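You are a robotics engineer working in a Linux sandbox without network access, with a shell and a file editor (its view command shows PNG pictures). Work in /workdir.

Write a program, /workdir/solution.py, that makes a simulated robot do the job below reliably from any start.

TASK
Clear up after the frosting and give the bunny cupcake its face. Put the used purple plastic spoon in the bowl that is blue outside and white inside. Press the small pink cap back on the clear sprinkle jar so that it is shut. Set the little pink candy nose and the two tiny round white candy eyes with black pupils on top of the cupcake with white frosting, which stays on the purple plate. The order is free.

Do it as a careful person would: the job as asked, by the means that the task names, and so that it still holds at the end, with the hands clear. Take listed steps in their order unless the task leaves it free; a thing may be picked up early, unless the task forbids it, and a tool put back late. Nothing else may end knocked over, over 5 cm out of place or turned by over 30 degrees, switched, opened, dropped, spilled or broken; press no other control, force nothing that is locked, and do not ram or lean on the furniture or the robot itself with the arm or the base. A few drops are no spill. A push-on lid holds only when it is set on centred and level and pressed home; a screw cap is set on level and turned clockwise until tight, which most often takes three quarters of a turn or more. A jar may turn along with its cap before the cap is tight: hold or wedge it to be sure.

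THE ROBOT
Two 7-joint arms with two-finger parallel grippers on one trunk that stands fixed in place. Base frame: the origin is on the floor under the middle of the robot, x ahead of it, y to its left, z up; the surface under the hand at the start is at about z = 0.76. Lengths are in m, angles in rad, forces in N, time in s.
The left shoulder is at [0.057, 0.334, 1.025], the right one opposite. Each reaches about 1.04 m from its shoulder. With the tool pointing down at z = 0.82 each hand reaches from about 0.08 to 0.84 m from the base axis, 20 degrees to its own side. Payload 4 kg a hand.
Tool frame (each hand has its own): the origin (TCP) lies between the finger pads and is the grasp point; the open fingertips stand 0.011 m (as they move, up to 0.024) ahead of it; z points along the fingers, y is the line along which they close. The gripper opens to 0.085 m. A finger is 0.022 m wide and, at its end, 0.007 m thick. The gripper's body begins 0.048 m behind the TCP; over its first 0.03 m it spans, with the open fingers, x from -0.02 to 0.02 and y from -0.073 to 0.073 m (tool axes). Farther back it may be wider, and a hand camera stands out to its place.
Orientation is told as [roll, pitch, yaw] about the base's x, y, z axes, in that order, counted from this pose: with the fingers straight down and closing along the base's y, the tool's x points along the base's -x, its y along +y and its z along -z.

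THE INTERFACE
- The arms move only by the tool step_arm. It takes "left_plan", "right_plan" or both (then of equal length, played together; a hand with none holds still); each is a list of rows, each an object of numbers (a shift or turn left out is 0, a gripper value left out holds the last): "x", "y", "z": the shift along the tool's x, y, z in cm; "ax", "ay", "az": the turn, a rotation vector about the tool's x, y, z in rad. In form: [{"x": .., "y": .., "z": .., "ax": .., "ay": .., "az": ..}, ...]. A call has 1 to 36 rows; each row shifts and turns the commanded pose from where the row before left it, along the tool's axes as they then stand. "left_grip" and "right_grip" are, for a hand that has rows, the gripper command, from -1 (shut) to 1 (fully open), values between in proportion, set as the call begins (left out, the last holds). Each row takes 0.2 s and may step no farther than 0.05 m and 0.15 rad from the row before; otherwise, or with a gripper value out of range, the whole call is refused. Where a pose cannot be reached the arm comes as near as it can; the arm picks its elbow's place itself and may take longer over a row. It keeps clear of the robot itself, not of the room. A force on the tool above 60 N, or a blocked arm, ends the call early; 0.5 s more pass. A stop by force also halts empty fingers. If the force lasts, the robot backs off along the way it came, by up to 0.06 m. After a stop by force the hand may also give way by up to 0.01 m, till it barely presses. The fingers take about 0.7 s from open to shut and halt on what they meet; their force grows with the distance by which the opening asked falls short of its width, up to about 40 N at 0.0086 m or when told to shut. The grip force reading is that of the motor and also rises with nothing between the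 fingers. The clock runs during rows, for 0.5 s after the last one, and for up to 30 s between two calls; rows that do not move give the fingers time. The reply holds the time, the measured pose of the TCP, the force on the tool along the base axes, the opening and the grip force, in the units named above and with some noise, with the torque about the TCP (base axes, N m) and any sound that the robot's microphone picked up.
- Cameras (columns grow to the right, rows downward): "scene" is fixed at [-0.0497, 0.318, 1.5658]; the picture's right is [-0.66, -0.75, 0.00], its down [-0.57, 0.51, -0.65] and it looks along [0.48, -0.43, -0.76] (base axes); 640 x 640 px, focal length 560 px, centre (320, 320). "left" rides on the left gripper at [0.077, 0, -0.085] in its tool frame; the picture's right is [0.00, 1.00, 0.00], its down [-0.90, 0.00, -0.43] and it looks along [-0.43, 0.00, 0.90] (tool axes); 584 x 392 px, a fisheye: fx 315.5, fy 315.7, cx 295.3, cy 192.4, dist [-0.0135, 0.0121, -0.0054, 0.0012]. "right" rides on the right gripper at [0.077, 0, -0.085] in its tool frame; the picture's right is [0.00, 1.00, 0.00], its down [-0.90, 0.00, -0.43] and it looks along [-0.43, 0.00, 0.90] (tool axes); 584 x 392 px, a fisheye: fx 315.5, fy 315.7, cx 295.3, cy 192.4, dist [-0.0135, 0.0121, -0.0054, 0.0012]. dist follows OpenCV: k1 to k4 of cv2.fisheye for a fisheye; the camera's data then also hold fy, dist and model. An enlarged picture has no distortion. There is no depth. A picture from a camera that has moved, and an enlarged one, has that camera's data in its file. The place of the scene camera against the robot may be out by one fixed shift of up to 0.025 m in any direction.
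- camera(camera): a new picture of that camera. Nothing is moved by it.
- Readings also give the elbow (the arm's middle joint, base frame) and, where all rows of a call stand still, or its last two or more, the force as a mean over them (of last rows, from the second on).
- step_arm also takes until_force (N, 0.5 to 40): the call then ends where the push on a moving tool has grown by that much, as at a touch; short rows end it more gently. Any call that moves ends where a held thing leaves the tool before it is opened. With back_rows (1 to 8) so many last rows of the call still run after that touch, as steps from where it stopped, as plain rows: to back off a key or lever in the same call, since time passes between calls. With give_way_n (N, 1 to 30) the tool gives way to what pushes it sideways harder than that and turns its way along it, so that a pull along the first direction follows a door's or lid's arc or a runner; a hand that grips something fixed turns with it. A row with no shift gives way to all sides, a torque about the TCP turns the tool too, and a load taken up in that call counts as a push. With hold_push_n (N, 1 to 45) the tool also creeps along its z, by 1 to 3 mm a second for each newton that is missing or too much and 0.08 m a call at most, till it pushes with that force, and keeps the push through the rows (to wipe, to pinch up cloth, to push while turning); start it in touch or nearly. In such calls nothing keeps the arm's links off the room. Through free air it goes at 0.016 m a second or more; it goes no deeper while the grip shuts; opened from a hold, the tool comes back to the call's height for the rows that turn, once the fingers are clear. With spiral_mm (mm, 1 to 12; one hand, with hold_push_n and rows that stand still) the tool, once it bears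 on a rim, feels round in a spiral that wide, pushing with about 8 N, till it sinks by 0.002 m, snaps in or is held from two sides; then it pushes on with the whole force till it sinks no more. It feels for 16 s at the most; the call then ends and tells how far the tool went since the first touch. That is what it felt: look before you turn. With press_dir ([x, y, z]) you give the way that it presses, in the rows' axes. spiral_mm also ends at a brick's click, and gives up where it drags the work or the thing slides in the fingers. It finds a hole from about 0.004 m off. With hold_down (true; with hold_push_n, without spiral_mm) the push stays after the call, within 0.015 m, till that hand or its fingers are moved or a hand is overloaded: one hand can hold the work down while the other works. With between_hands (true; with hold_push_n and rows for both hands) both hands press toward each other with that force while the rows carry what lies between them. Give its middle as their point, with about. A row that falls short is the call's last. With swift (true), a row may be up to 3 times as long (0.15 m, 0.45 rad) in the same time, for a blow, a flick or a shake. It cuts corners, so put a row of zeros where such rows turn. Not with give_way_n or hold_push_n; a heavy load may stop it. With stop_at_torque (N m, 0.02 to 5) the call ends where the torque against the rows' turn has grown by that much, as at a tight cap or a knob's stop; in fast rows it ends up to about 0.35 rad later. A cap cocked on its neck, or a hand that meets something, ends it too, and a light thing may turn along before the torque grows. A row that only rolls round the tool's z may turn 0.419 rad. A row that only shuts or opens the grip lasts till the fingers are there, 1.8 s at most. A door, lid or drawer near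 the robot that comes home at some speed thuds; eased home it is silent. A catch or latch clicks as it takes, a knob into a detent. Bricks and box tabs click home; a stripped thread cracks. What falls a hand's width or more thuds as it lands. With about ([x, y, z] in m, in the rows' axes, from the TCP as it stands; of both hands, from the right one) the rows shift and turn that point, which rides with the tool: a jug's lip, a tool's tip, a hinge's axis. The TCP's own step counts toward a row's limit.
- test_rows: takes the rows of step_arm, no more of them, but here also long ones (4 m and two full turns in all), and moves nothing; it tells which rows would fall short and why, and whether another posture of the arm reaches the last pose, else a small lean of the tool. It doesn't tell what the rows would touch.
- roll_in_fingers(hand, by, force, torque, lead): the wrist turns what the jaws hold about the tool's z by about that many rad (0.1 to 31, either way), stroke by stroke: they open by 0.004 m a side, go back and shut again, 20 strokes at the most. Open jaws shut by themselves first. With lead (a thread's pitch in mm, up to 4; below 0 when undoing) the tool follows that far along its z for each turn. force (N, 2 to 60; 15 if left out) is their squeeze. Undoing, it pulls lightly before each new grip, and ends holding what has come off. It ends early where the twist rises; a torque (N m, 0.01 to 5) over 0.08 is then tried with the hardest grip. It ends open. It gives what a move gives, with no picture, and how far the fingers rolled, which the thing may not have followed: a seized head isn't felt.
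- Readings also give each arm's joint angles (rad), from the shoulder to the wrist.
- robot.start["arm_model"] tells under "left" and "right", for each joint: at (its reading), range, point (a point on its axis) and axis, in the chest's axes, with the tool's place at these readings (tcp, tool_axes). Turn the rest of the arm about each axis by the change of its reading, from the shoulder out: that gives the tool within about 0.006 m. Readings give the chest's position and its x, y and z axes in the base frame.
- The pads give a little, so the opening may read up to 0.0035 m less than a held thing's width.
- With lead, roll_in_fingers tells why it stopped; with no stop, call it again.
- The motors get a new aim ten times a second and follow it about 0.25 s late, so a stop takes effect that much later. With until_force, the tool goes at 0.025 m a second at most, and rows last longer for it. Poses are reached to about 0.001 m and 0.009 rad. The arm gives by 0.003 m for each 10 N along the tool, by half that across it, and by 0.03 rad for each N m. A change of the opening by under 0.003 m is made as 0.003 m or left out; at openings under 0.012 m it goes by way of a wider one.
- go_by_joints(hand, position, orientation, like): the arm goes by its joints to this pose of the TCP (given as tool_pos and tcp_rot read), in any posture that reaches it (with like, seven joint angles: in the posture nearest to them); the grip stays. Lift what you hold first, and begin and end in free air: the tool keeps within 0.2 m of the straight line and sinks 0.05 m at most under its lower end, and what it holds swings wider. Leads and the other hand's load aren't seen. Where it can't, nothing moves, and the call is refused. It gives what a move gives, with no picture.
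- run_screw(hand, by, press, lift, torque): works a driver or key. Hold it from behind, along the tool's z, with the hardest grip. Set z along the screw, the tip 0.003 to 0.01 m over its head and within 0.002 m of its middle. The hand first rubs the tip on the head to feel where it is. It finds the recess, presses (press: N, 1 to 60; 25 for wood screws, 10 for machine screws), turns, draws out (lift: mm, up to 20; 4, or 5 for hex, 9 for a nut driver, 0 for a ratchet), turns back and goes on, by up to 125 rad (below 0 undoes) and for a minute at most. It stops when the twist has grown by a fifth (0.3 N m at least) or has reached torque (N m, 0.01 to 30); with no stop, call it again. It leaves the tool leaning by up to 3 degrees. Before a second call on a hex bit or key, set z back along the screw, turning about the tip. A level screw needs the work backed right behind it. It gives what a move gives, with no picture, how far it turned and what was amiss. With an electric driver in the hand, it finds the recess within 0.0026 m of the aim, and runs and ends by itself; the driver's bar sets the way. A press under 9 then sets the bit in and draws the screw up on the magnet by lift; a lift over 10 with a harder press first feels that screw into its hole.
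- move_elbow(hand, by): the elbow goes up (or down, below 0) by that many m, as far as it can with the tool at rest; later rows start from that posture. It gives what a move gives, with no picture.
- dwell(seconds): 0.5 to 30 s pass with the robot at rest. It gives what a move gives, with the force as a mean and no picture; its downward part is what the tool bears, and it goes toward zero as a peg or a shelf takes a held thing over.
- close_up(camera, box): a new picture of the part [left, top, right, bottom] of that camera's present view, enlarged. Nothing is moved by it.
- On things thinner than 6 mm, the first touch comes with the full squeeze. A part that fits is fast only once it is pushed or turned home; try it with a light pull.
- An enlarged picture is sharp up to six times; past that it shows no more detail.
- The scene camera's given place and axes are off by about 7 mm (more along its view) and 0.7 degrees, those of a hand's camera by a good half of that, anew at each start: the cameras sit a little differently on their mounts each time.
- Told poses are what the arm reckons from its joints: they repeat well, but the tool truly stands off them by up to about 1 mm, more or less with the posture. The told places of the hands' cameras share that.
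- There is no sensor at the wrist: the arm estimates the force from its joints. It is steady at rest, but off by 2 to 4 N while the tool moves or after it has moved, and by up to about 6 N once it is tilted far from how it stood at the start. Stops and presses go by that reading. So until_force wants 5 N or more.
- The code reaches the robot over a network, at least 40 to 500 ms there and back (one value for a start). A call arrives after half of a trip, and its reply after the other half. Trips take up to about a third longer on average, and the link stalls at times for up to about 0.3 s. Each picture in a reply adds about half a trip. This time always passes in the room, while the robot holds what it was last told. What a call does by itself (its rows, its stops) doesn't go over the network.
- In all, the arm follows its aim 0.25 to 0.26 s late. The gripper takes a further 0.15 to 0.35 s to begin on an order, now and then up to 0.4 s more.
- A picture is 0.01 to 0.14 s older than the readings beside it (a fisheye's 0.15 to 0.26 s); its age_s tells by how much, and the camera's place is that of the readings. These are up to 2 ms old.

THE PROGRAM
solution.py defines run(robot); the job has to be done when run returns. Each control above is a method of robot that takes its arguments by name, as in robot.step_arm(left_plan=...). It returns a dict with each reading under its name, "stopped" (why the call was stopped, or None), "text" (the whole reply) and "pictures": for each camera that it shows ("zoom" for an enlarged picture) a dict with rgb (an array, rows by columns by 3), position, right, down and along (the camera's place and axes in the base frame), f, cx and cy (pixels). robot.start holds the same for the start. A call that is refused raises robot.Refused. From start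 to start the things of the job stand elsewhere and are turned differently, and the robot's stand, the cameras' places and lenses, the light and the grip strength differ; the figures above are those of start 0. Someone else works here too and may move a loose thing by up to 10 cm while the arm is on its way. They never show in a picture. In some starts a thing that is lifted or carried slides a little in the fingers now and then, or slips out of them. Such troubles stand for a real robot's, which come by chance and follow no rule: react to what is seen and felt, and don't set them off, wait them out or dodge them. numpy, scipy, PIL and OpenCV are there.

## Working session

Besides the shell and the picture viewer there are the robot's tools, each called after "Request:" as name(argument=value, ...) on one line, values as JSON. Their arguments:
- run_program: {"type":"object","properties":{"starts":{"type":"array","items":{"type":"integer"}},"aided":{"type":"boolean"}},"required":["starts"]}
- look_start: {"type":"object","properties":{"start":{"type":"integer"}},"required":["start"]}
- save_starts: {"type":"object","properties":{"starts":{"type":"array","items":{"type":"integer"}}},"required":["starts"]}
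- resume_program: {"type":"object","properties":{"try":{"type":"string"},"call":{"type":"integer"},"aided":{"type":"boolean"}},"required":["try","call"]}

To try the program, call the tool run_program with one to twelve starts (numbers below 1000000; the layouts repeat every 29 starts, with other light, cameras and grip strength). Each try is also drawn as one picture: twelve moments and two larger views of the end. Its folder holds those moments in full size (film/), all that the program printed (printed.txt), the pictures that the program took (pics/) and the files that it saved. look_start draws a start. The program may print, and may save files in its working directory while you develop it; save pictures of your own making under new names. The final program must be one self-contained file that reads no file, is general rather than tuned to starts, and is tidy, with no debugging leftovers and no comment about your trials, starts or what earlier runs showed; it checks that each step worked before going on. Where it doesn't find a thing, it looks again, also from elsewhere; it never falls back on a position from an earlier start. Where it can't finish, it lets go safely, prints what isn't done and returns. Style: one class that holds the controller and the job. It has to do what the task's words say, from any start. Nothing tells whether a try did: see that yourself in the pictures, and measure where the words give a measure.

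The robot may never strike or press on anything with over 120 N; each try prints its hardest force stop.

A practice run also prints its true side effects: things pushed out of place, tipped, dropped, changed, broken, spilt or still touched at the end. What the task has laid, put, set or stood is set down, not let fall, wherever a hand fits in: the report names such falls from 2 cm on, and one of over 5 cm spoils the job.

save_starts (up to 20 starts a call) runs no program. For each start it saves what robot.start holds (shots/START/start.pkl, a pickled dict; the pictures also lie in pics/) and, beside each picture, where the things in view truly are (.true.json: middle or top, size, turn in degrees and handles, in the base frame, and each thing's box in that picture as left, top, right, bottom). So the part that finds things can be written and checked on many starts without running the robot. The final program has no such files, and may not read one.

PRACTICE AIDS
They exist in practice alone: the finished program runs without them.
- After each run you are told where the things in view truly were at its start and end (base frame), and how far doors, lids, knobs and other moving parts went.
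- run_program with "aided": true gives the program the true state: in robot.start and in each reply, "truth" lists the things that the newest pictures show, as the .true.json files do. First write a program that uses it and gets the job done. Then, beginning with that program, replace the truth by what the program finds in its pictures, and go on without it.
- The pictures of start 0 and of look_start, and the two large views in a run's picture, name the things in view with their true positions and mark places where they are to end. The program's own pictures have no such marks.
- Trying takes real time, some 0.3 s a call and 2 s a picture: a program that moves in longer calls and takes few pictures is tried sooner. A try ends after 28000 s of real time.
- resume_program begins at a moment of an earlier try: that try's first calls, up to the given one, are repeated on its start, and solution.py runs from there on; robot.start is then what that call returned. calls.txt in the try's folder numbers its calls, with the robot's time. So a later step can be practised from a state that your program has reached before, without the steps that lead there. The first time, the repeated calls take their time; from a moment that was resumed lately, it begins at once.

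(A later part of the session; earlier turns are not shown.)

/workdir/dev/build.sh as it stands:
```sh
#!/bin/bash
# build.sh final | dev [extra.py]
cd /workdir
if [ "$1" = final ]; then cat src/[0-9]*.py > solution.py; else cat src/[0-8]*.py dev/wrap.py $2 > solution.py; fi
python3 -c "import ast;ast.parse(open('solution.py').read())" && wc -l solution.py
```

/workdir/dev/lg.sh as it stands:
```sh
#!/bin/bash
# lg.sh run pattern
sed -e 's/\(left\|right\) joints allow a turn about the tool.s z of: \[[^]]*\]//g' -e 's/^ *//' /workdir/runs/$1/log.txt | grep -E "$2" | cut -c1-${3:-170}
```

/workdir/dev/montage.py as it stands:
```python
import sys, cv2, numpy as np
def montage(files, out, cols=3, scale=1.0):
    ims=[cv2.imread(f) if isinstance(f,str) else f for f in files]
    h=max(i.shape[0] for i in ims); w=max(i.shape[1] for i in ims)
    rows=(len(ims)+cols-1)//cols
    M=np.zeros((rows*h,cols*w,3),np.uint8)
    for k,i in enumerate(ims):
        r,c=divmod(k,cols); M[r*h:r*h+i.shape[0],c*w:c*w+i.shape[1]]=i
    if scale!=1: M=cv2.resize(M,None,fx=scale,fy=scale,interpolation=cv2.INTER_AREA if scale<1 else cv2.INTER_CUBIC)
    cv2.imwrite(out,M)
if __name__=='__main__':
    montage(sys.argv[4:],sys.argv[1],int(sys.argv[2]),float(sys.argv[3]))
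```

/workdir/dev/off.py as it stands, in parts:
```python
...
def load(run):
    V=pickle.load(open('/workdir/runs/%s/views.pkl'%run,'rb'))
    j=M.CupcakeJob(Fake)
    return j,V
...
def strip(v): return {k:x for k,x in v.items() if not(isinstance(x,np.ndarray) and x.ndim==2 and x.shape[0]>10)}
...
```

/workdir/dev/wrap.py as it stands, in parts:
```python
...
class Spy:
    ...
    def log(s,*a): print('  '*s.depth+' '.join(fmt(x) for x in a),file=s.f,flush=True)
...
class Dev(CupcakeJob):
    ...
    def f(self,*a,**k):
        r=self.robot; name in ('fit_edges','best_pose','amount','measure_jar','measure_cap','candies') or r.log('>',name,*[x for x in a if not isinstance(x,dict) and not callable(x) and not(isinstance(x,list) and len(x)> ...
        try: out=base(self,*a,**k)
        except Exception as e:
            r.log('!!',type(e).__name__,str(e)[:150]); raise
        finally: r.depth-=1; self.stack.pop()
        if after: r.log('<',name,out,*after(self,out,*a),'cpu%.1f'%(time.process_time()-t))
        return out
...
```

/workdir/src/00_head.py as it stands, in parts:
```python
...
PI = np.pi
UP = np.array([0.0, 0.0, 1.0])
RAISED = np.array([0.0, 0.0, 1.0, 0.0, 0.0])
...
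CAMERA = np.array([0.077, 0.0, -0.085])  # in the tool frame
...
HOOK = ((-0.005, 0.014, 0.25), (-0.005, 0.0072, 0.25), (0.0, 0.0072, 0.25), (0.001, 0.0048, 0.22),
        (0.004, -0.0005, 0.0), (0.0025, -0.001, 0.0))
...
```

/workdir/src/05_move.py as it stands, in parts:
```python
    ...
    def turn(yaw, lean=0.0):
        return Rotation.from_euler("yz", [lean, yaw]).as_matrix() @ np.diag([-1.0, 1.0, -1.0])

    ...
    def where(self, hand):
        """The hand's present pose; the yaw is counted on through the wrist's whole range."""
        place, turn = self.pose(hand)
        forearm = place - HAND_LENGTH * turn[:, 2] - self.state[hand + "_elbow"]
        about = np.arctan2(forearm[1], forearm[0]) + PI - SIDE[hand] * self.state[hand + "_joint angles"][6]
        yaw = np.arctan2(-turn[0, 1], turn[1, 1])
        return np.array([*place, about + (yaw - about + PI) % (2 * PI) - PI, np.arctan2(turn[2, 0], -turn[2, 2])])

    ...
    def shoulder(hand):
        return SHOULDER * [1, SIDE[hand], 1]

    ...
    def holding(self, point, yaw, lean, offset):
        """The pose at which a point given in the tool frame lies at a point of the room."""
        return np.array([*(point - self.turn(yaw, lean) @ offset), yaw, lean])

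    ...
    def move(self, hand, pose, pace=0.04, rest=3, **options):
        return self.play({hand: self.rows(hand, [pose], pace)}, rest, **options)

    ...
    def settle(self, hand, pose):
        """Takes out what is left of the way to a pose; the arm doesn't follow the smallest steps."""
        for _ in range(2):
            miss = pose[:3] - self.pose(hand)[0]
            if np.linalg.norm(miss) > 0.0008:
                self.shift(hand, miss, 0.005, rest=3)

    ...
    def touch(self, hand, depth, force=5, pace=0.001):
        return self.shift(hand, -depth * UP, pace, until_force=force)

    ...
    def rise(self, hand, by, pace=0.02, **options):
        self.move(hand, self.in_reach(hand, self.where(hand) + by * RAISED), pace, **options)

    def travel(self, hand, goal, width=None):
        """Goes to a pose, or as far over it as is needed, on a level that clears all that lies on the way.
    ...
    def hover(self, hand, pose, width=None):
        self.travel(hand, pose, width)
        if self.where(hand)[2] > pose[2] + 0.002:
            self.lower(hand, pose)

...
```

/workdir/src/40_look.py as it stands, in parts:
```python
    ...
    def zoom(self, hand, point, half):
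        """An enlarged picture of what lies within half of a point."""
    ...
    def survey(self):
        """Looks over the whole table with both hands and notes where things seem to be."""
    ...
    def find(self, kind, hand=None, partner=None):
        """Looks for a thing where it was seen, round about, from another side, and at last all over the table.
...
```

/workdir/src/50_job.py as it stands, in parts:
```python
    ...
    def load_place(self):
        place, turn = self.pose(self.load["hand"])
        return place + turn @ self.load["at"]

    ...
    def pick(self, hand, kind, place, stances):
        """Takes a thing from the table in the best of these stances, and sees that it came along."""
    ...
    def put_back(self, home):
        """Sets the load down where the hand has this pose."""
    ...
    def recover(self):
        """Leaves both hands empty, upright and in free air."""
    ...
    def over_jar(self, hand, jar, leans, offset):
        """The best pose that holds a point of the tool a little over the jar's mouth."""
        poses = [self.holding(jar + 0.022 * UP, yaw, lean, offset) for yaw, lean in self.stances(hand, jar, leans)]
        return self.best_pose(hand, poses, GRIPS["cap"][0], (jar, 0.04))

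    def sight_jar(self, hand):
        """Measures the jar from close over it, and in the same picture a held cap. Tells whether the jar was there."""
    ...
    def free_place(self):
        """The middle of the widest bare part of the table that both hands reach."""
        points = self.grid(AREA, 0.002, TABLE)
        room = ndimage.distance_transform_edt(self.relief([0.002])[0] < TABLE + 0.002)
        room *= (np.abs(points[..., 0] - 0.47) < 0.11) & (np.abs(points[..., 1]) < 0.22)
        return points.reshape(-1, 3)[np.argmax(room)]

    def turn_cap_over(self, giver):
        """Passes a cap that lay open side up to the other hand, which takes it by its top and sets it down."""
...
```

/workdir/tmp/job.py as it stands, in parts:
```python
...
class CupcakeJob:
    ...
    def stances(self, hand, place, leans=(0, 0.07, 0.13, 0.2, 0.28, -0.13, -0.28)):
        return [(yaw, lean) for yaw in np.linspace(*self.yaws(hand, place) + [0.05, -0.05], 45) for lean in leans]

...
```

Request:
resume_program(try="020_start39", call=52, aided=true)

```text
start 39: the program ran to its end; ended at 851 s after 386 calls; force stops 0; side effects: none; picture: runs/021_start39/film.png
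truly, at the start (base frame, m): plastic spoon middle [0.337, -0.48, 0.766], turned 8.0 degrees; cereal bowl middle [0.391, -0.308, 0.794], turned -71.0 degrees; sprinkle jar middle [0.615, 0.179, 0.812], turned -54.0 degrees; frosted cupcake middle [0.302, -0.042, 0.789]; jar cap middle [0.38, 0.24, 0.765], turned 90.0 degrees; sugar bunny ear middle [0.342, -0.1, 0.765], turned 114.0 degrees; sugar bunny ear middle [0.354, -0.073, 0.765], turned 98.0 degrees; golden syrup bottle flip lid middle [0.57, 0.5, 0.931], turned to -0.0 degrees (shut 0.0, open 150.0); liquorice whisker middle [0.278, -0.104, 0.764], turned 150.0 degrees; plastic plate middle [0.3, -0.061, 0.77], turned 93.0 degrees; plastic spoon middle [0.36, 0.414, 0.766], turned -174.0 degrees; liquorice whisker middle [0.266, -0.079, 0.764], turned 120.0 degrees; liquorice whisker middle [0.245, -0.055, 0.764], turned 90.0 degrees; plastic plate middle [0.645, -0.201, 0.77], turned 86.0 degrees; sugar bunny ear middle [0.648, -0.239, 0.765], turned -100.0 degrees; turntable platter middle [0.615, -0.43, 0.823], turned to 0.0 degrees (shut 0.0, open 360.0)
truly, at the end (base frame, m): plastic spoon middle [0.388, -0.336, 0.806], turned 89.0 degrees; cereal bowl middle [0.391, -0.308, 0.794], turned -71.0 degrees; sprinkle jar middle [0.62, 0.173, 0.812], turned -54.0 degrees; frosted cupcake middle [0.302, -0.042, 0.789]; candy eye middle [0.308, -0.027, 0.812], turned 26.0 degrees; candy eye middle [0.307, -0.06, 0.813], turned -96.0 degrees; golden syrup bottle flip lid middle [0.57, 0.5, 0.931], turned to -0.0 degrees (shut 0.0, open 150.0); plastic spoon middle [0.36, 0.414, 0.766], turned -174.0 degrees; golden syrup bottle middle [0.57, 0.5, 0.843], turned 110.0 degrees; plain cupcake in a blue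 case middle [0.34, 0.654, 0.801]; turntable platter middle [0.615, -0.43, 0.823], turned to 0.0 degrees (shut 0.0, open 360.0); cooling rack middle [0.45, 0.69, 0.769], turned 180.0 degrees; plain cupcake in a yellow case middle [0.56, 0.651, 0.802]; plain cupcake in a pink case middle [0.45, 0.73, 0.801]; cake turntable middle [0.615, -0.43, 0.786], turned 90.0 degrees; ramekin middle [0.675, 0.445, 0.783], turned 90.0 degrees
truly, parts that move: golden syrup bottle flip lid turns from 0 (shut) to 150 (open) degrees: -0 at the start, -0 to -0 on the way, -0 at the end; turntable platter turns from 0 (shut) to 360 (open) degrees: 0 at the start, 0 to 0 on the way, 0 at the end
At the cap: stopped in row 19 (left hand): the held thing left the tool; the commanded pose is now the measured one
At the cap: the cap did not go over the jar's neck
At the cap: the cap did not go over the jar's neck
At the nose: the nose has been moved
At the nose: stopped in row 16 (left hand): the held thing left the tool; the commanded pose is now the measured one
At the nose: the nose was not found
At the nose: the nose was not found
At the nose: the nose was not found
At the nose: the nose was not found
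Not done: the nose is not on the cupcake
```

```bash
cd /workdir/dev; ./lg.sh 021_start39 "^> (find|pick|turn_cap|swivel|put_back|set_cap|hook|press|add_c|search|uncover|recover|survey)|^!!|heard|^< (measure |read_face)" 190 | head -150
```

```text
> survey
> find jar
< measure [0.6175 0.1761 0.8640] ERR[jar] mm [-0.5  0.1] z 0.812 tilt 0 cpu0.3
> find cap left
< measure [0.4061 0.2691 0.7650] ERR[cap] mm [-0.9  0.1] z 0.765 tilt 180 cpu0.2
> pick left cap [0.4061 0.2691 0.7650]
< measure [0.4062 0.2701 0.7650] ERR[cap] mm [-0.8  1.1] z 0.765 tilt 180 cpu0.2
> turn_cap_over left
#38 l t159.7 n27 [0.4140 0.1333 1.0202] F [0.4, 0.1, 0.3] w 0.0504 g0.0 heard: thud stopped in row 19 (left hand): the held thing left the tool; the commanded pose is now the measured one
!! RuntimeError stopped in row 19 (left hand): the held thing left the tool; the commanded pose is now the measured one
!! RuntimeError stopped in row 19 (left hand): the held thing left the tool; the commanded pose is now the measured one
> recover
> find jar
< measure [0.6182 0.1747 0.8640] ERR[jar] mm [ 0.2 -1.3] z 0.812 tilt 0 cpu0.3
> find cap left
< measure [0.4138 0.1494 0.7650] ERR[cap] mm [-1.2 -0.6] z 0.765 tilt 180 cpu0.2
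> pick left cap [0.4138 0.1494 0.7650]
< measure [0.4127 0.1495 0.7650] ERR[cap] mm [-2.3 -0.5] z 0.765 tilt 180 cpu0.2
> turn_cap_over left
> swivel left [0.4200 0.0600 1.0200] [0.7060 -0.7082 0.0035 0.0020 -0.0030 -1.0000]
> swivel right [0.4200 -0.0600 1.0200] [0.7071 -0.7071 -0.0000 -0.0000 -0.0000 1.0000] 0.0750
> swivel left [0.3600 0.4800 1.0400] [1.0000 -0.0000 0.0000 -0.0000 -1.0000 0.0000]
> swivel right [0.4202 0.0282 1.0207] [1.0000 -0.0000 0.0000 -0.0000 -1.0000 0.0000]
> put_back [0.5120 -0.0260 0.7815 3.1416 0.0000]
> find cap left
< measure [0.5123 -0.0242 0.7650] ERR[cap] mm [-0.7 -0.2] z 0.765 tilt 0 cpu0.2
> pick left cap [0.5123 -0.0242 0.7650]
< measure [0.5121 -0.0239 0.7650] ERR[cap] mm [-0.9  0.1] z 0.765 tilt 0 cpu0.2
> set_cap left
> hook_cap left [0.6175 0.1759 0.8640]
!! RuntimeError the cap did not go over the jar's neck
!! RuntimeError the cap did not go over the jar's neck
> recover
> put_back [0.5131 -0.0236 0.7810 1.9830 -0.0020]
> find jar
< measure [0.6174 0.1767 0.8640] ERR[jar] mm [-0.6 -0.3] z 0.812 tilt 0 cpu0.3
> find cap left
< measure [0.5123 -0.0238 0.7650] ERR[cap] mm [-1.7  0.2] z 0.765 tilt 0 cpu0.2
> pick left cap [0.5123 -0.0238 0.7650]
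< measure [0.5122 -0.0236 0.7650] ERR[cap] mm [-1.8  0.4] z 0.765 tilt 0 cpu0.2
> set_cap left
> hook_cap left [0.6173 0.1765 0.8640]
!! RuntimeError the cap did not go over the jar's neck
!! RuntimeError the cap did not go over the jar's neck
> recover
> put_back [0.5128 -0.0236 0.7808 1.9740 0.0050]
> find jar
< measure [0.6174 0.1752 0.8640] ERR[jar] mm [-0.6 -0.8] z 0.812 tilt 0 cpu0.3
> find cap left
< measure [0.5112 -0.0235 0.7650] ERR[cap] mm [-0.8 -0.5] z 0.765 tilt 0 cpu0.2
> pick left cap [0.5112 -0.0235 0.7650]
< measure [0.5111 -0.0230 0.7650] ERR[cap] mm [-0.9  0. ] z 0.765 tilt 0 cpu0.2
> set_cap left
> hook_cap left [0.6170 0.1759 0.8640]
> press_cap left 0.0000
#167 l t408.7 n4 [0.6208 0.1729 0.8900] F [-2.9, 2.1, 20.2] w 0.0203 g0.8 heard: snap
> add_candy nose
> find cupcake right
< measure [0.3028 -0.0442 0.8020] ERR[cupcake] mm [ 0.8 -2.2] z 0.789 tilt None cpu0.0
< read_face None {'nose': 0, 'eye': 0} cpu0.5
> find nose
< measure [0.5990 0.0928 0.7625] ERR[nose] mm [-1.  -1.2] z 0.762 tilt 0 cpu0.1
> pick left nose [0.5990 0.0928 0.7625]
< measure None  cpu0.1
!! RuntimeError the nose has been moved
!! RuntimeError the nose has been moved
> recover
> add_candy nose
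> find cupcake right
< measure [0.3036 -0.0438 0.8020] ERR[cupcake] mm [ 1.6 -1.8] z 0.789 tilt None cpu0.0
< read_face None {'nose': 0, 'eye': 0} cpu0.5
> find nose
< measure None  cpu0.2
< measure [0.5723 0.1542 0.7625] ERR[nose] mm [-0.7 -0.8] z 0.762 tilt 0 cpu0.2
> pick left nose [0.5723 0.1542 0.7625]
< measure [0.5722 0.1556 0.7625] ERR[nose] mm [-0.8  0.6] z 0.762 tilt 0 cpu0.2
#202 l t497.3 n25 [0.3988 0.0162 0.9059] F [1.1, 0.8, 0.2] w 0.0060 g0.0 heard: thud stopped in row 16 (left hand): the held thing left the tool; the commanded pose is now the measured one
!! RuntimeError stopped in row 16 (left hand): the held thing left the tool; the commanded pose is now the measured one
!! RuntimeError stopped in row 16 (left hand): the held thing left the tool; the commanded pose is now the measured one
> recover
> add_candy nose
> find cupcake right
#203 l t503.9 n30 [0.3598 0.4803 1.0397] F [0.2, -0.8, 1.3] w 0.0060 g0.1 heard: thud
< measure [0.3030 -0.0442 0.8020] ERR[cupcake] mm [ 1.  -2.2] z 0.789 tilt None cpu0.0
< read_face None {'nose': 0, 'eye': 0} cpu0.5
> search_plate right nose
> find nose
< measure None  cpu0.1
< measure None  cpu0.1
< measure None  cpu0.1
< measure None  cpu0.2
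< measure None  cpu0.2
< measure None  cpu0.2
> survey
!! RuntimeError the nose was not found
!! RuntimeError the nose was not found
> recover
> add_candy nose
> find cupcake right
< measure [0.3032 -0.0444 0.8020] ERR[cupcake] mm [ 1.2 -2.4] z 0.789 tilt None cpu0.0
< read_face None {'nose': 0, 'eye': 0} cpu0.6
> find nose
> survey
!! RuntimeError the nose was not found
!! RuntimeError the nose was not found
> recover
> add_candy nose
> find cupcake right
< measure [0.3029 -0.0441 0.8020] ERR[cupcake] mm [ 0.9 -2.1] z 0.789 tilt None cpu0.0
< read_face None {'nose': 0, 'eye': 0} cpu0.6
> find nose
> survey
!! RuntimeError the nose was not found
!! RuntimeError the nose was not found
> recover
> add_candy nose
> find cupcake right
< measure [0.3034 -0.0444 0.8020] ERR[cupcake] mm [ 1.4 -2.4] z 0.789 tilt None cpu0.0
< read_face None {'nose': 0, 'eye': 0} cpu0.7
> find nose
> survey
!! RuntimeError the nose was not found
!! RuntimeError the nose was not found
> recover
> add_candy eye
> find cupcake right
< measure [0.3027 -0.0444 0.8020] ERR[cupcake] mm [ 0.7 -2.4] z 0.789 tilt None cpu0.0
< read_face None {'nose': 0, 'eye': 0} cpu0.6
> find eye
< measure [0.5324 0.0949 0.7620] ERR[eye] mm [-0.6 -1.1] z 0.762 tilt 0 cpu0.2
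> pick left eye [0.5324 0.0949 0.7620]
< measure [0.5328 0.0948 0.7620] ERR[eye] mm [-0.2 -1.2] z 0.762 tilt 0 cpu0.2
< measure None  cpu0.2
< measure [0.3044 -0.0443 0.8020] ERR[cupcake] mm [ 2.4 -2.3] z 0.789 tilt None cpu0.1
> find cupcake left
< measure [0.3026 -0.0433 0.8020] ERR[cupcake] mm [ 0.6 -1.3] z 0.789 tilt None cpu0.0
< read_face None {'nose': 0, 'eye': 1} cpu0.5
> add_candy eye
> find eye
< measure [0.7015 0.1300 0.7620] ERR[eye] mm [-0.5 -1. ] z 0.762 tilt 0 cpu0.1
> pick left eye [0.7015 0.1300 0.7620]
< measure [0.7015 0.1299 0.7620] ERR[eye] mm [-0.5 -1.1] z 0.762 tilt 0 cpu0.2
< measure None  cpu0.2
< measure [0.3027 -0.0451 0.8020] ERR[cupcake] mm [ 0.7 -3.1] z 0.789 tilt None cpu0.1
> find cupcake left
< measure [0.3024 -0.0430 0.8020] ERR[cupcake] mm [ 0.4 -1. ] z 0.789 tilt None cpu0.0
< read_face None {'nose': 0, 'eye': 2} cpu0.6
> find bowl
< measure [0.3895 -0.3097 0.8280] ERR[bowl] mm [-1.5 -1.7] z 0.794 tilt 0 cpu0.0
> find spoon right
```

View /workdir/runs/021_start39/film.png

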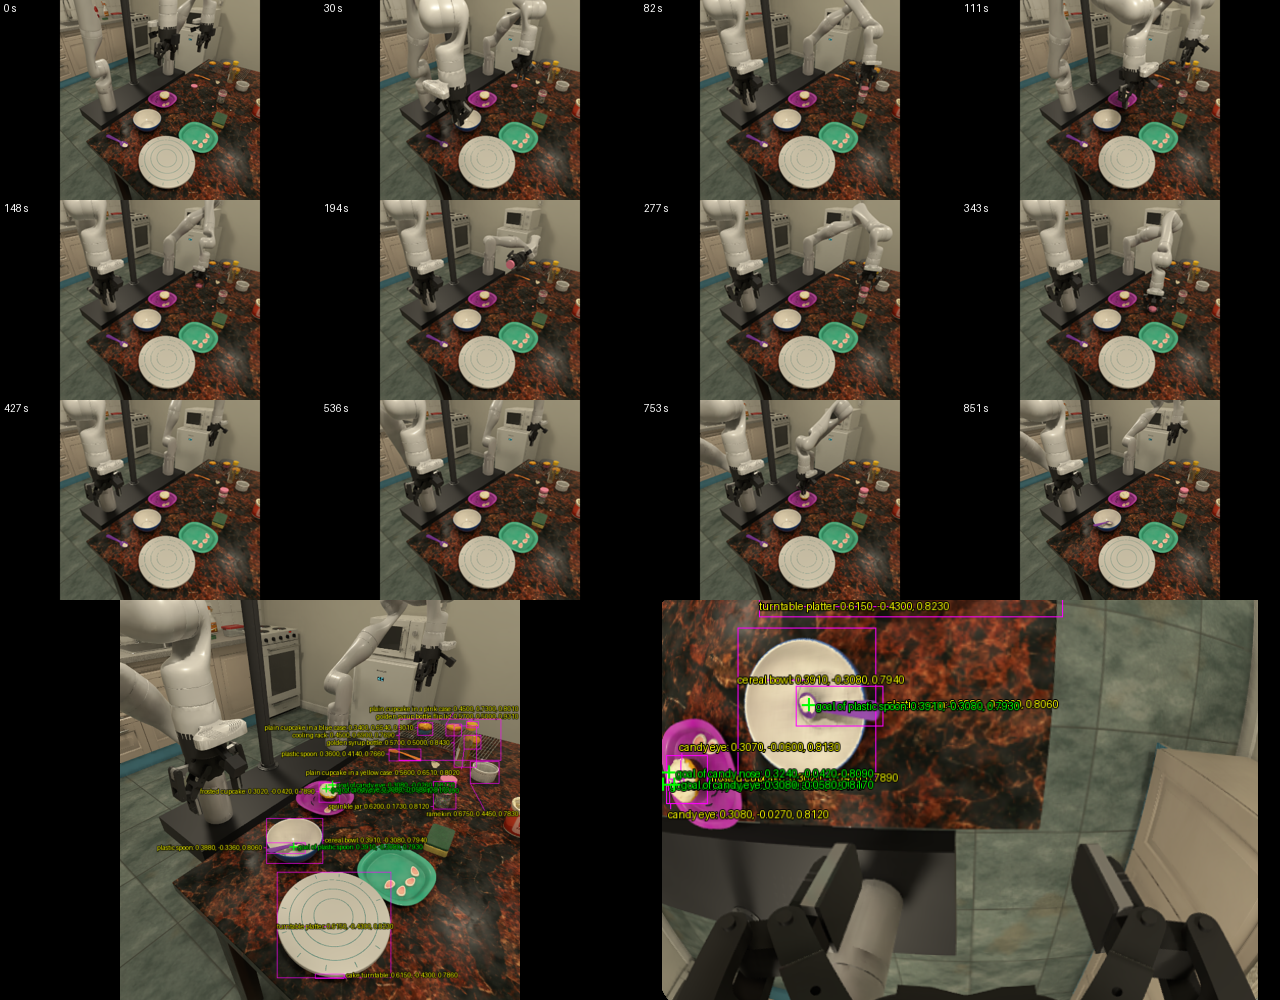

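```bash
cd /workdir/dev; python3 - <<'EOF'
import re
L=[re.sub(r"(left|right) joints allow a turn about the tool.s z of: \[[^]]*\]","",l).strip() for l in open('/workdir/runs/021_start39/log.txt')]
on=False
for l in L:
    if l.startswith('> set_cap'): on=True; print()
    if l.startswith(('> recover','> press_cap')): on=False
    if on: print(l[:150])
EOF
```

```text
> set_cap left
< best_pose [0.6191 0.1743 0.9020 1.9737 -0.0020] cpu0.1
#81 l t261.9 n20 [0.6192 0.1748 0.9021] F [-0.6, -0.6, 0.8] w 0.0533 g17.4
#82 VIEW 30
< fit_edges ([0.6175 0.1759], 0.8702) cpu0.1
< measure_jar [0.6175 0.1759 0.8640] ERR[jar] mm [-0.5 -0.1] z 0.812 tilt 0 cpu0.1
> check_load
< fit_edges ([0.6182 0.1752], 0.6501) cpu0.1
< fit_edges ([0.6242 0.1824], 0.1347) cpu0.0
< measure_cap [0.6182 0.1752 0.8861] ERR[cap] mm [-0.8  1.2] z 0.886 tilt 0 cpu0.1
> hook_cap left [0.6175 0.1759 0.8640]
#83 l t263.9 n6 [0.6151 0.1831 0.8941] F [-0.8, 0.6, 2.8] w 0.0533 g17.7
#84 l t265.3 n4 [0.6150 0.1849 0.8937] F [-0.4, 0.3, 2.4] w 0.0533 g17.4
#85 l t266.6 n4 [0.6148 0.1833 0.8936] F [-0.2, 0.3, 2.5] w 0.0533 g17.9
#86 l t268.6 n7 [0.6151 0.1835 0.8862] F [-1.0, -0.3, 2.4] w 0.0533 g17.4
#87 l t270.1 n5 [0.6175 0.1790 0.8870] F [-0.5, 0.3, 1.2] w 0.0533 g17.3
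#88 l t271.5 n4 [0.6174 0.1778 0.8854] F [-1.1, 0.2, 0.1] w 0.0533 g17.4
#89 l t273.4 n9 [0.6198 0.1735 0.8845] F [-0.5, 0.6, 1.1] w 0.0533 g18.4 stopped in row 7 (left hand): the force on the tool changed by as much as was
#90 l t275.1 n6 [0.6196 0.1737 0.8842] F [0.3, 0.9, 0.5] w 0.0533 g17.8 stopped in row 5 (left hand): the force on the tool changed by as much as was 
#91 l t276.7 n12 [0.6198 0.1734 0.8843] F [0.1, 1.0, -0.1] w 0.0533 g17.5 stopped in row 5 (left hand): the force on the tool changed by as much as wa
#92 l t279.0 n9 [0.6197 0.1733 0.9096] F [0.4, -0.5, -0.3] w 0.0533 g17.8
!! RuntimeError the cap did not go over the jar's neck
!! RuntimeError the cap did not go over the jar's neck

> set_cap left
< best_pose [0.6185 0.1761 0.9018 1.9766 0.0050] cpu0.1
#116 l t321.9 n20 [0.6181 0.1760 0.9026] F [-0.4, -0.4, -0.3] w 0.0533 g17.5
#117 VIEW 38
< fit_edges ([0.6173 0.1765], 0.8470) cpu0.0
< measure_jar [0.6173 0.1765 0.8640] ERR[jar] mm [-0.7 -0.5] z 0.812 tilt 0 cpu0.1
> check_load
< fit_edges ([0.6170 0.1766], 0.6924) cpu0.1
< fit_edges ([0.6231 0.1830], 0.1487) cpu0.0
< measure_cap [0.6170 0.1766 0.8868] ERR[cap] mm [-1.   0.6] z 0.887 tilt 0 cpu0.1
> hook_cap left [0.6173 0.1765 0.8640]
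#118 l t323.9 n6 [0.6149 0.1838 0.8933] F [-0.8, 1.3, 0.5] w 0.0533 g17.9
#119 l t325.9 n7 [0.6150 0.1843 0.8869] F [-0.9, 1.8, 0.8] w 0.0533 g18.4
#120 l t327.6 n6 [0.6171 0.1798 0.8871] F [-1.9, 2.3, 0.8] w 0.0533 g17.5
#121 l t329.0 n4 [0.6174 0.1783 0.8846] F [-1.4, 0.6, 0.7] w 0.0533 g17.7
#122 l t331.0 n9 [0.6204 0.1740 0.8841] F [-0.9, 0.1, 1.3] w 0.0533 g17.0 stopped in row 7 (left hand): the force on the tool changed by as much as wa
#123 l t332.6 n6 [0.6204 0.1740 0.8838] F [-0.8, 0.5, 0.3] w 0.0533 g18.2 stopped in row 5 (left hand): the force on the tool changed by as much as wa
#124 l t334.3 n12 [0.6206 0.1737 0.8839] F [-0.1, 0.8, 0.6] w 0.0533 g17.9 stopped in row 6 (left hand): the force on the tool changed by as much as w
#125 l t336.6 n9 [0.6203 0.1737 0.9089] F [-0.3, 0.6, 0.1] w 0.0533 g17.4
!! RuntimeError the cap did not go over the jar's neck
!! RuntimeError the cap did not go over the jar's neck

> set_cap left
< best_pose [0.6183 0.1753 0.9016 1.9741 0.0020] cpu0.1
#149 l t380.8 n20 [0.6183 0.1744 0.9013] F [0.9, -0.5, -0.2] w 0.0525 g16.7
#150 VIEW 46
< fit_edges ([0.6170 0.1759], 0.8476) cpu0.0
< measure_jar [0.6170 0.1759 0.8640] ERR[jar] mm [-1.  -0.1] z 0.812 tilt 0 cpu0.0
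> check_load
< fit_edges ([0.6177 0.1743], 0.6432) cpu0.1
< fit_edges ([0.6228 0.1823], 0.1386) cpu0.0
< measure_cap [0.6177 0.1743 0.8857] ERR[cap] mm [-1.3  0.3] z 0.886 tilt 0 cpu0.1
> hook_cap left [0.6170 0.1759 0.8640]
#151 l t382.9 n6 [0.6140 0.1845 0.8932] F [0.1, -0.2, 0.9] w 0.0525 g17.0
#152 l t384.8 n7 [0.6141 0.1843 0.8865] F [0.1, -0.9, 1.1] w 0.0525 g16.9
#153 l t386.6 n6 [0.6162 0.1796 0.8867] F [-0.4, -0.4, 0.1] w 0.0525 g16.2
#154 l t387.9 n4 [0.6163 0.1776 0.8835] F [0.2, 0.1, 0.3] w 0.0525 g16.1
#155 l t390.1 n8 [0.6192 0.1734 0.8795] F [-0.4, 0.7, -0.6] w 0.0525 g16.8
#156 l t391.0 n2 [0.6195 0.1729 0.8786] F [-0.7, 0.4, 0.0] w 0.0525 g16.3
#157 l t392.6 n12 [0.6194 0.1733 0.8777] F [-0.2, 0.0, 1.4] w 0.0525 g16.5 stopped in row 5 (left hand): the force on the tool changed by as much as w
> lose
> let_go left 0.0680 0.0270
#158 l t394.6 n4 [0.6194 0.1733 0.8777] F [0.1, -0.2, 0.6] w 0.0681 g0.2
#159 l t396.3 n6 [0.6186 0.1733 0.9042] F [0.7, 0.7, -0.9] w 0.0681 g0.0
```

```bash
cd /workdir/dev; cat > x_cap2.py <<'EOF'

def MAIN(job):
    r=job.robot
    out=open('cap.txt','w')
    def say(*a): print(*a,file=out,flush=True)
    job.survey()
    hand,jar=job.find('jar',partner='cap')
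    lean=job.over_jar(hand,jar,(0,0.07,0.13,0.2,0.28),np.array([0,0,0.017]))[4]
    def get():
        cap=job.find('cap',hand)[1]
        if job.overturned:
            job.pick(hand,'cap',cap,job.stances(hand,cap)); job.turn_cap_over(hand); cap=job.find('cap',hand)[1]
        job.pick(hand,'cap',cap,job.stances(hand,cap,[lean]))
        job.hover(hand,job.over_jar(hand,job.known['jar'][0],[lean],job.load['at']))
    def truth(tag):
        job.zoom('right',job.known['jar'][0],0.04)
        T=r.truth; f=lambda n:([t for t in T if t['name']==n] or [{'centre':None,'tilt':None}])[0]
        c,j=f('jar cap'),f('sprinkle jar')
        say('   ',tag,'view',len(job.views)-1,'believed',np.round(job.load_place(),4),'lean %.1f'%np.degrees(job.where(hand)[4]),'cap',c['centre'],c['tilt'],'jar',j['centre'],j['tilt'],job.state[hand+'_force'])
        return c
    get()
    way=np.array([0.7,0.7,0]); yaw=np.arctan2(way[1],way[0])+PI
    pose=job.holding(jar-0.2*way+0.035*UP,yaw,1.25,CAMERA)
    job.travel('right',np.array([*pose[:2],1.0,yaw,0])); job.move('right',pose*[1,1,0,1,1]+RAISED*1.0); 
    job.move('right',np.maximum(pose,[-9,-9,0.9,-9,-9]),pace=0.02,width=0.085)
    for k in range(4):
        try:
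            if not(job.sight_jar(hand)): say('no jar'); break
            jar=job.known['jar'][0]; say('try',k,jar)
            yaw,ln=job.where(hand)[3:]
            sign=np.copysign(1,job.turn(yaw)[:,0]@(jar-job.shoulder(hand)))
            start,*path=(job.holding(jar+job.turn(yaw)@[sign*a,0,-h],yaw,ln+sign*t,job.load['at']) for a,h,t in HOOK)
            job.move(hand,start,pace=0.005); job.settle(hand,start); truth('start')
            for i,pose in enumerate(path):
                res=job.move(hand,pose,pace=0.0012,rest=1,until_force=6); truth('%d %s'%(i,res))
            job.touch(hand,0.012,force=6); c=truth('end')
            job.move(hand,job.holding(job.known['jar'][0]+0.022*UP,yaw,lean,job.load['at']),pace=0.004)
            truth('lifted')
        except (RuntimeError,r.Refused) as e:
            say('!!',str(e)[:150]); break
EOF
./build.sh dev dev/x_cap2.py
```

```text
1347 solution.py
```

Request:
run_program(starts=[39], aided=true)

```text
start 39: the program ran to its end; ended at 152 s after 111 calls; force stops 0; side effects: sprinkle jar/cap is still touched; picture: runs/022_start39/film.png
truly, at the start (base frame, m): plastic spoon middle [0.337, -0.48, 0.766], turned 8.0 degrees; cereal bowl middle [0.391, -0.308, 0.794], turned -71.0 degrees; sprinkle jar middle [0.615, 0.179, 0.812], turned -54.0 degrees; frosted cupcake middle [0.302, -0.042, 0.789]; jar cap middle [0.38, 0.24, 0.765], turned 90.0 degrees; sugar bunny ear middle [0.342, -0.1, 0.765], turned 114.0 degrees; sugar bunny ear middle [0.354, -0.073, 0.765], turned 98.0 degrees; golden syrup bottle flip lid middle [0.57, 0.5, 0.931], turned to -0.0 degrees (shut 0.0, open 150.0); liquorice whisker middle [0.278, -0.104, 0.764], turned 150.0 degrees; plastic plate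 middle [0.3, -0.061, 0.77], turned 93.0 degrees; plastic spoon middle [0.36, 0.414, 0.766], turned -174.0 degrees; liquorice whisker middle [0.266, -0.079, 0.764], turned 120.0 degrees; liquorice whisker middle [0.245, -0.055, 0.764], turned 90.0 degrees; plastic plate middle [0.645, -0.201, 0.77], turned 86.0 degrees; sugar bunny ear middle [0.648, -0.239, 0.765], turned -100.0 degrees; turntable platter middle [0.615, -0.43, 0.823], turned to 0.0 degrees (shut 0.0, open 360.0)
truly, at the end (base frame, m): plastic spoon middle [0.337, -0.48, 0.766], turned 8.0 degrees; cereal bowl middle [0.391, -0.308, 0.794], turned -71.0 degrees; sprinkle jar middle [0.616, 0.165, 0.812], turned -56.0 degrees; candy nose middle [0.6, 0.094, 0.762], turned -16.0 degrees; frosted cupcake middle [0.302, -0.042, 0.789]; candy eye middle [0.702, 0.131, 0.762], turned 82.0 degrees; candy eye middle [0.533, 0.096, 0.762], turned -95.0 degrees; jar cap middle [0.616, 0.166, 0.889], turned 77.0 degrees; sponge middle [0.685, -0.016, 0.776]; frosting tub middle [0.85, 0.2, 0.806], turned 90.0 degrees; sugar bunny ear middle [0.354, -0.073, 0.765], turned 98.0 degrees; sugar bunny ear middle [0.342, -0.1, 0.765], turned 114.0 degrees; plastic plate middle [0.3, -0.061, 0.77], turned 93.0 degrees; ramekin middle [0.675, 0.445, 0.783], turned 90.0 degrees; sugar bunny ear middle [0.678, -0.159, 0.765], turned 130.0 degrees; tub lid middle [0.87, 0.33, 0.764], turned 90.0 degrees
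truly, parts that move: golden syrup bottle flip lid turns from 0 (shut) to 150 (open) degrees: -0 at the start, -0 to -0 on the way, -0 at the end; turntable platter turns from 0 (shut) to 360 (open) degrees: 0 at the start, 0 to 0 on the way, 0 at the end
```

```bash
cd /workdir/dev; cut -c1-170 ../runs/022_start39/cap.txt; cat sv.py
```

```text
try 0 [0.61431445 0.17908324 0.864     ]
    start view 19 believed [0.6146 0.1836 0.8783] lean 14.4 cap [0.616, 0.182, 0.88] 14 jar [0.615, 0.179, 0.812] 0 [0.3, 0.4, 0.8]
    0 False view 20 believed [0.614  0.1844 0.8707] lean 14.1 cap [0.615, 0.183, 0.872] 14 jar [0.615, 0.179, 0.812] 0 [0.0, 1.2, 1.9]
    1 False view 21 believed [0.6144 0.1792 0.8708] lean 14.1 cap [0.616, 0.178, 0.872] 14 jar [0.615, 0.177, 0.813] 2 [-0.1, 0.8, 1.9]
    2 False view 22 believed [0.6144 0.1781 0.8689] lean 13.1 cap [0.615, 0.177, 0.87] 13 jar [0.616, 0.176, 0.813] 1 [0.3, 0.4, 1.4]
    3 True view 23 believed [0.6159 0.1758 0.8685] lean 0.6 cap [0.617, 0.174, 0.87] 2 jar [0.616, 0.176, 0.813] 2 [-1.2, -0.2, -0.5]
    4 True view 24 believed [0.6159 0.1766 0.8682] lean 0.0 cap [0.617, 0.175, 0.869] 2 jar [0.616, 0.176, 0.813] 1 [-1.1, -0.2, -0.3]
    end view 25 believed [0.6163 0.1764 0.8682] lean 0.0 cap [0.617, 0.175, 0.87] 3 jar [0.617, 0.176, 0.813] 2 [-0.8, -0.3, -0.3]
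    lifted view 26 believed [0.6141 0.1788 0.8858] lean 0.3 cap [0.615, 0.177, 0.887] 3 jar [0.615, 0.177, 0.812] 0 [0.0, 1.2, -1.0]
try 1 [0.61434328 0.17728386 0.864     ]
    start view 28 believed [0.6149 0.1827 0.8778] lean 14.5 cap [0.616, 0.182, 0.879] 17 jar [0.615, 0.177, 0.812] 0 [-0.1, 0.6, 0.7]
    0 False view 29 believed [0.6141 0.1822 0.8709] lean 14.5 cap [0.615, 0.181, 0.872] 17 jar [0.615, 0.177, 0.812] 0 [-0.6, 0.6, 0.6]
    1 False view 30 believed [0.6142 0.1772 0.871 ] lean 14.5 cap [0.615, 0.177, 0.872] 17 jar [0.615, 0.176, 0.813] 2 [-0.7, 0.2, 0.4]
    2 False view 31 believed [0.6138 0.1758 0.8688] lean 13.4 cap [0.615, 0.175, 0.87] 16 jar [0.615, 0.175, 0.813] 2 [0.1, 0.3, 0.4]
    3 False view 32 believed [0.6152 0.1737 0.8674] lean 0.1 cap [0.617, 0.173, 0.869] 6 jar [0.617, 0.174, 0.813] 2 [-1.8, 0.9, 4.6]
    4 False view 33 believed [0.6164 0.1745 0.8648] lean 0.4 cap [0.617, 0.175, 0.868] 11 jar [0.617, 0.173, 0.812] 0 [-0.1, 0.0, 7.9]
    end view 34 believed [0.6154 0.1752 0.8646] lean 0.3 cap [0.617, 0.175, 0.868] 11 jar [0.616, 0.174, 0.812] 0 [-0.4, -1.0, -0.4]
    lifted view 35 believed [0.6135 0.176  0.8857] lean 0.3 cap [0.615, 0.176, 0.889] 11 jar [0.616, 0.173, 0.812] 0 [-0.7, 0.8, -0.6]
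try 2 [0.61526841 0.17341087 0.864     ]
    start view 37 believed [0.6149 0.1786 0.8777] lean 14.1 cap [0.616, 0.178, 0.882] 25 jar [0.616, 0.173, 0.812] 0 [-1.5, 0.4, -0.1]
    0 False view 38 believed [0.6146 0.1786 0.8707] lean 14.5 cap [0.616, 0.178, 0.875] 25 jar [0.616, 0.173, 0.812] 0 [-1.3, 0.6, 0.7]
    1 False view 39 believed [0.6158 0.1736 0.8715] lean 14.8 cap [0.617, 0.173, 0.875] 26 jar [0.616, 0.171, 0.813] 3 [-0.6, 1.1, 0.6]
    2 False view 40 believed [0.6154 0.1727 0.8684] lean 12.9 cap [0.617, 0.172, 0.872] 24 jar [0.616, 0.17, 0.813] 3 [-0.9, 0.5, 0.1]
    3 False view 41 believed [0.6156 0.1692 0.8646] lean 0.4 cap [0.617, 0.168, 0.868] 11 jar [0.617, 0.166, 0.812] 0 [0.8, 1.1, 1.9]
    4 False view 42 believed [0.6158 0.1697 0.8644] lean 0.2 cap [0.617, 0.168, 0.868] 11 jar [0.617, 0.167, 0.812] 0 [1.5, 0.3, 4.3]
    end view 43 believed [0.6147 0.1705 0.8646] lean 0.3 cap [0.616, 0.169, 0.868] 12 jar [0.616, 0.167, 0.812] 0 [0.5, 0.4, -0.5]
    lifted view 44 believed [0.616  0.174  0.8861] lean 0.2 cap [0.617, 0.172, 0.89] 12 jar [0.616, 0.167, 0.812] 0 [-0.1, 0.5, -1.8]
try 3 [0.61516755 0.16683041 0.864     ]
    start view 46 believed [0.6149 0.1721 0.8785] lean 14.0 cap [0.616, 0.173, 0.882] 25 jar [0.616, 0.167, 0.812] 0 [0.1, 0.1, -0.1]
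    0 False view 47 believed [0.6158 0.1716 0.8708] lean 14.7 cap [0.617, 0.172, 0.874] 26 jar [0.616, 0.167, 0.812] 0 [0.1, 0.2, 0.3]
    1 False view 48 believed [0.6151 0.1663 0.8706] lean 14.7 cap [0.616, 0.167, 0.874] 26 jar [0.616, 0.164, 0.813] 3 [-0.2, 1.2, -0.3]
    2 False view 49 believed [0.6152 0.1657 0.8695] lean 12.8 cap [0.616, 0.166, 0.873] 24 jar [0.616, 0.164, 0.813] 2 [1.3, 0.9, -0.5]
    3 False view 50 believed [0.6157 0.1633 0.865 ] lean -0.1 cap [0.617, 0.163, 0.869] 12 jar [0.616, 0.163, 0.813] 2 [1.3, 1.8, 2.7]
    4 False view 51 believed [0.6153 0.1644 0.8648] lean -0.1 cap [0.617, 0.164, 0.868] 11 jar [0.616, 0.164, 0.813] 1 [1.1, 1.9, 5.3]
    end view 52 believed [0.6152 0.1642 0.8648] lean -0.1 cap [0.616, 0.164, 0.868] 12 jar [0.616, 0.164, 0.813] 2 [1.4, 1.5, -0.1]
    lifted view 53 believed [0.6145 0.1669 0.8855] lean -0.1 cap [0.616, 0.166, 0.889] 12 jar [0.616, 0.165, 0.812] 0 [0.6, 0.7, -0.1]
import sys,pickle,cv2,numpy as np
sys.path.insert(0,'/workdir/dev')
from montage import montage
# sv.py cols size run:idx,idx run:idx ...
cols=int(sys.argv[1]); size=int(sys.argv[2]); ims=[]
for a in sys.argv[3:]:
    run,idx=a.split(':'); V=pickle.load(open('/workdir/runs/%s/views.pkl'%run,'rb'))['views']
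    for i in eval('['+idx+']'):
        im=V[i]['rgb'][...,::-1].copy(); im=cv2.resize(im,None,fx=size/im.shape[1],fy=size/im.shape[1],interpolation=cv2.INTER_AREA)
        cv2.putText(im,'%s:%d'%(run.replace('start',''),i),(3,14),0,0.45,(0,255,255),1); ims.append(im)
montage(ims,'/workdir/tmp/m1.png',cols,1)
```

```bash
cd /workdir/dev; python3 sv.py 4 340 022_start39:19,20,21,22,23,24,25,26,31,32,33,34
```

```text
(no output)
```

View /workdir/tmp/m1.png

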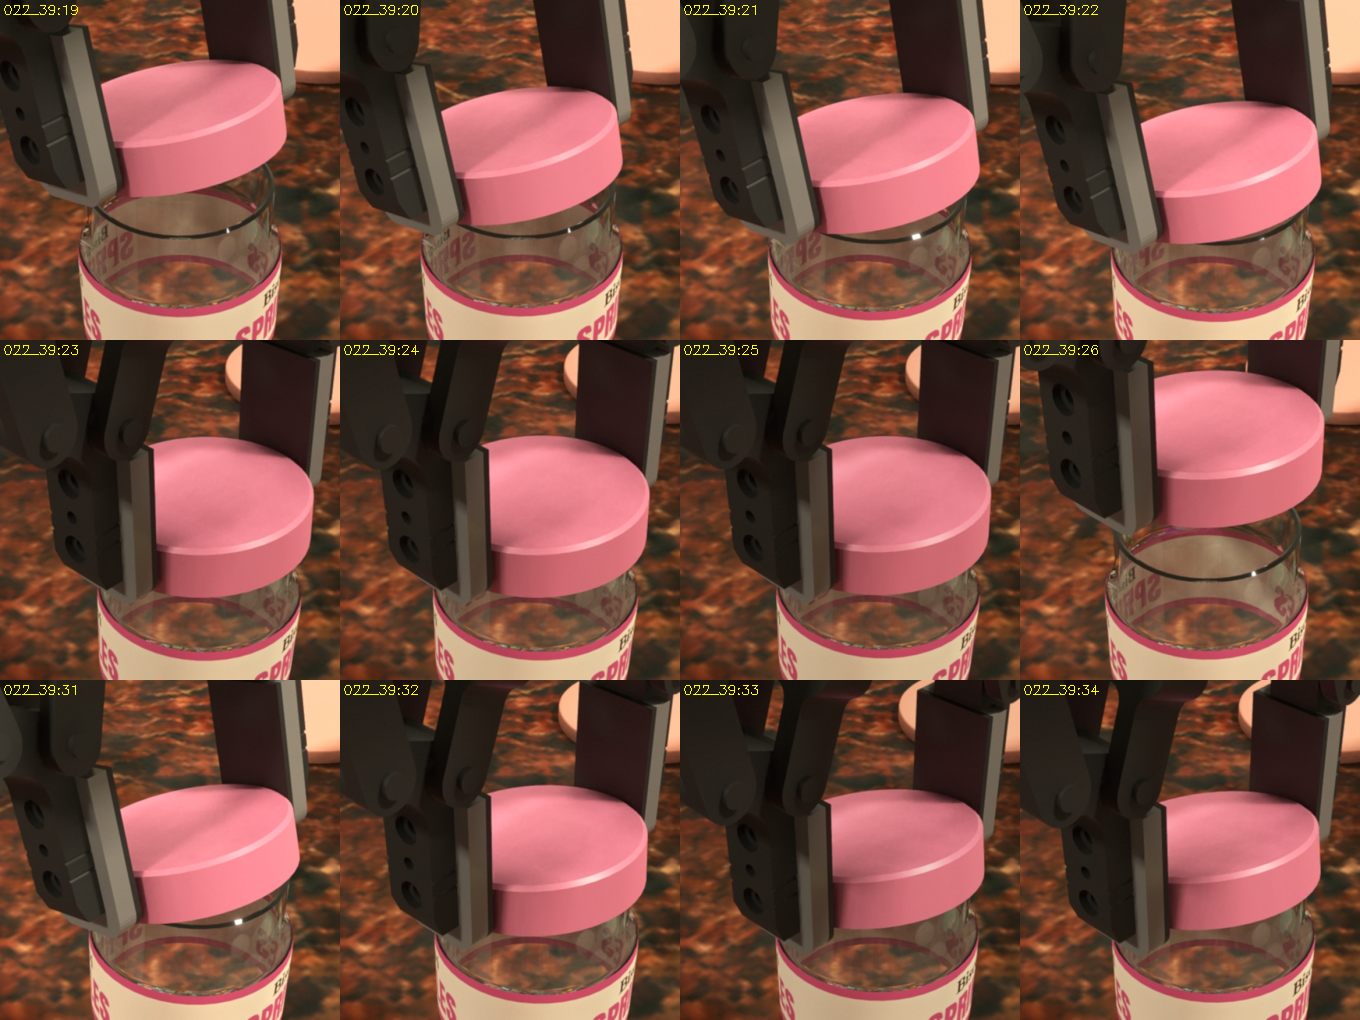

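```bash
cd /workdir/dev; cat > x_cap3.py <<'EOF'

def MAIN(job):
    r=job.robot
    out=open('cap.txt','w')
    def say(*a): print(*a,file=out,flush=True)
    job.survey()
    hand,jar=job.find('jar',partner='cap')
    lean=job.over_jar(hand,jar,(0,0.07,0.13,0.2,0.28),np.array([0,0,0.017]))[4]
    def get():
        for _ in range(4):
            try:
                cap=job.find('cap',hand)[1]
                if job.overturned:
                    job.pick(hand,'cap',cap,job.stances(hand,cap)); job.turn_cap_over(hand); cap=job.find('cap',hand)[1]
                job.pick(hand,'cap',cap,job.stances(hand,cap,[lean]))
                job.hover(hand,job.over_jar(hand,job.known['jar'][0],[lean],job.load['at'])); return
            except RuntimeError as e: say('  !!',str(e)[:60]); job.recover()
    def truth():
        T=r.camera(camera=hand)['truth']; f=lambda n:([t for t in T if t['name']==n] or [{'centre':None,'tilt':None}])[0]
        return f('jar cap'),f('sprinkle jar')
    get()
    rng=np.random.default_rng(1)
    for d,drag in VARIANTS:
        try:
            if not(job.sight_jar(hand)): say('no jar'); break
            yaw=job.where(hand)[3]; a=rng.uniform(0,2*PI)
            jar=job.known['jar'][0]+0.0012*np.array([np.cos(a),np.sin(a),0])
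            pose=job.holding(jar+0.009*UP,yaw,lean,job.load['at']); job.move(hand,pose,pace=0.005); job.settle(hand,pose)
            job.touch(hand,0.016,force=5); z0=job.load_place()[2]-0.005; f0=job.state[hand+'_force'][2]
            c0,j0=truth()
            if z0<0.861: say('direct',round(z0,4),c0['centre'],c0['tilt']); z0=last
            last=z0
            job.move(hand,job.holding(jar+0.012*UP,yaw,lean,job.load['at']),pace=0.003,rest=0)
            sign=np.copysign(1,job.turn(yaw)[:,0]@(jar-job.shoulder(hand)))
            way=sign*job.turn(yaw)[:,0]
            lip=job.load['at']+(-0.0246*way-0.005*UP)@job.turn(yaw,lean)
            wall=np.append(jar[:2],z0)-0.0244*way
            start,*path=(job.holding(wall+(x*way-z*UP)/1000,yaw,lean+sign*t,lip) for x,z,t in ((-3.5,-3,.25),(-3.5,d,.25),(1.5,d,.25),(1.5+drag,d,.03),(1.5+drag,d+3,0)))
            job.move(hand,start,pace=0.005); job.settle(hand,start)
            zs=[]
            for pose in path:
                hit=job.move(hand,pose,pace=0.0012,rest=2,until_force=6)
                p,t=job.pose(hand); zs.append(round((z0-(p+t@lip)[2])*1000,1))
                if hit: break
            job.touch(hand,0.012,force=5)
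            z=job.load_place()[2]; c,j=truth()
            say('d',d,'drag',drag,'z0 %.4f'%z0,'F',f0,'true',c0['centre'][2],c0['tilt'],'depths',*zs,'end %.4f'%z,'cap',c['centre'],c['tilt'],'jar',j['centre'],j['tilt'],'SEATED' if c['centre'][2]<0.8635 and c['tilt']<4 else 'no',job.snapped)
            if job.snapped: break
            job.rise(hand,0.012,pace=0.004,rest=0)
            job.known['jar'][0]=np.append(job.load_place()[:2],jar[2])
            job.move(hand,job.holding(job.known['jar'][0]+0.022*UP,yaw,lean,job.load['at']),pace=0.004)
            c,j=truth()
            if c['tilt']>2:
                say('   regrip',c['tilt']); job.put_back(job.holding(job.free_place()+0.005*UP,yaw,lean,job.load['at'])); get()
        except (RuntimeError,r.Refused) as e:
            say('!!',str(e)[:150]); job.recover(); get()
VARIANTS=[(2,2.5),(1,2.5),(3,2.5),(2,1),(2,2.5),(1,2.5),(3,2.5),(2,1),(2,2.5),(1,2.5),(4,2.5),(2,1)]
EOF
./build.sh dev dev/x_cap3.py
```

```text
1364 solution.py
```

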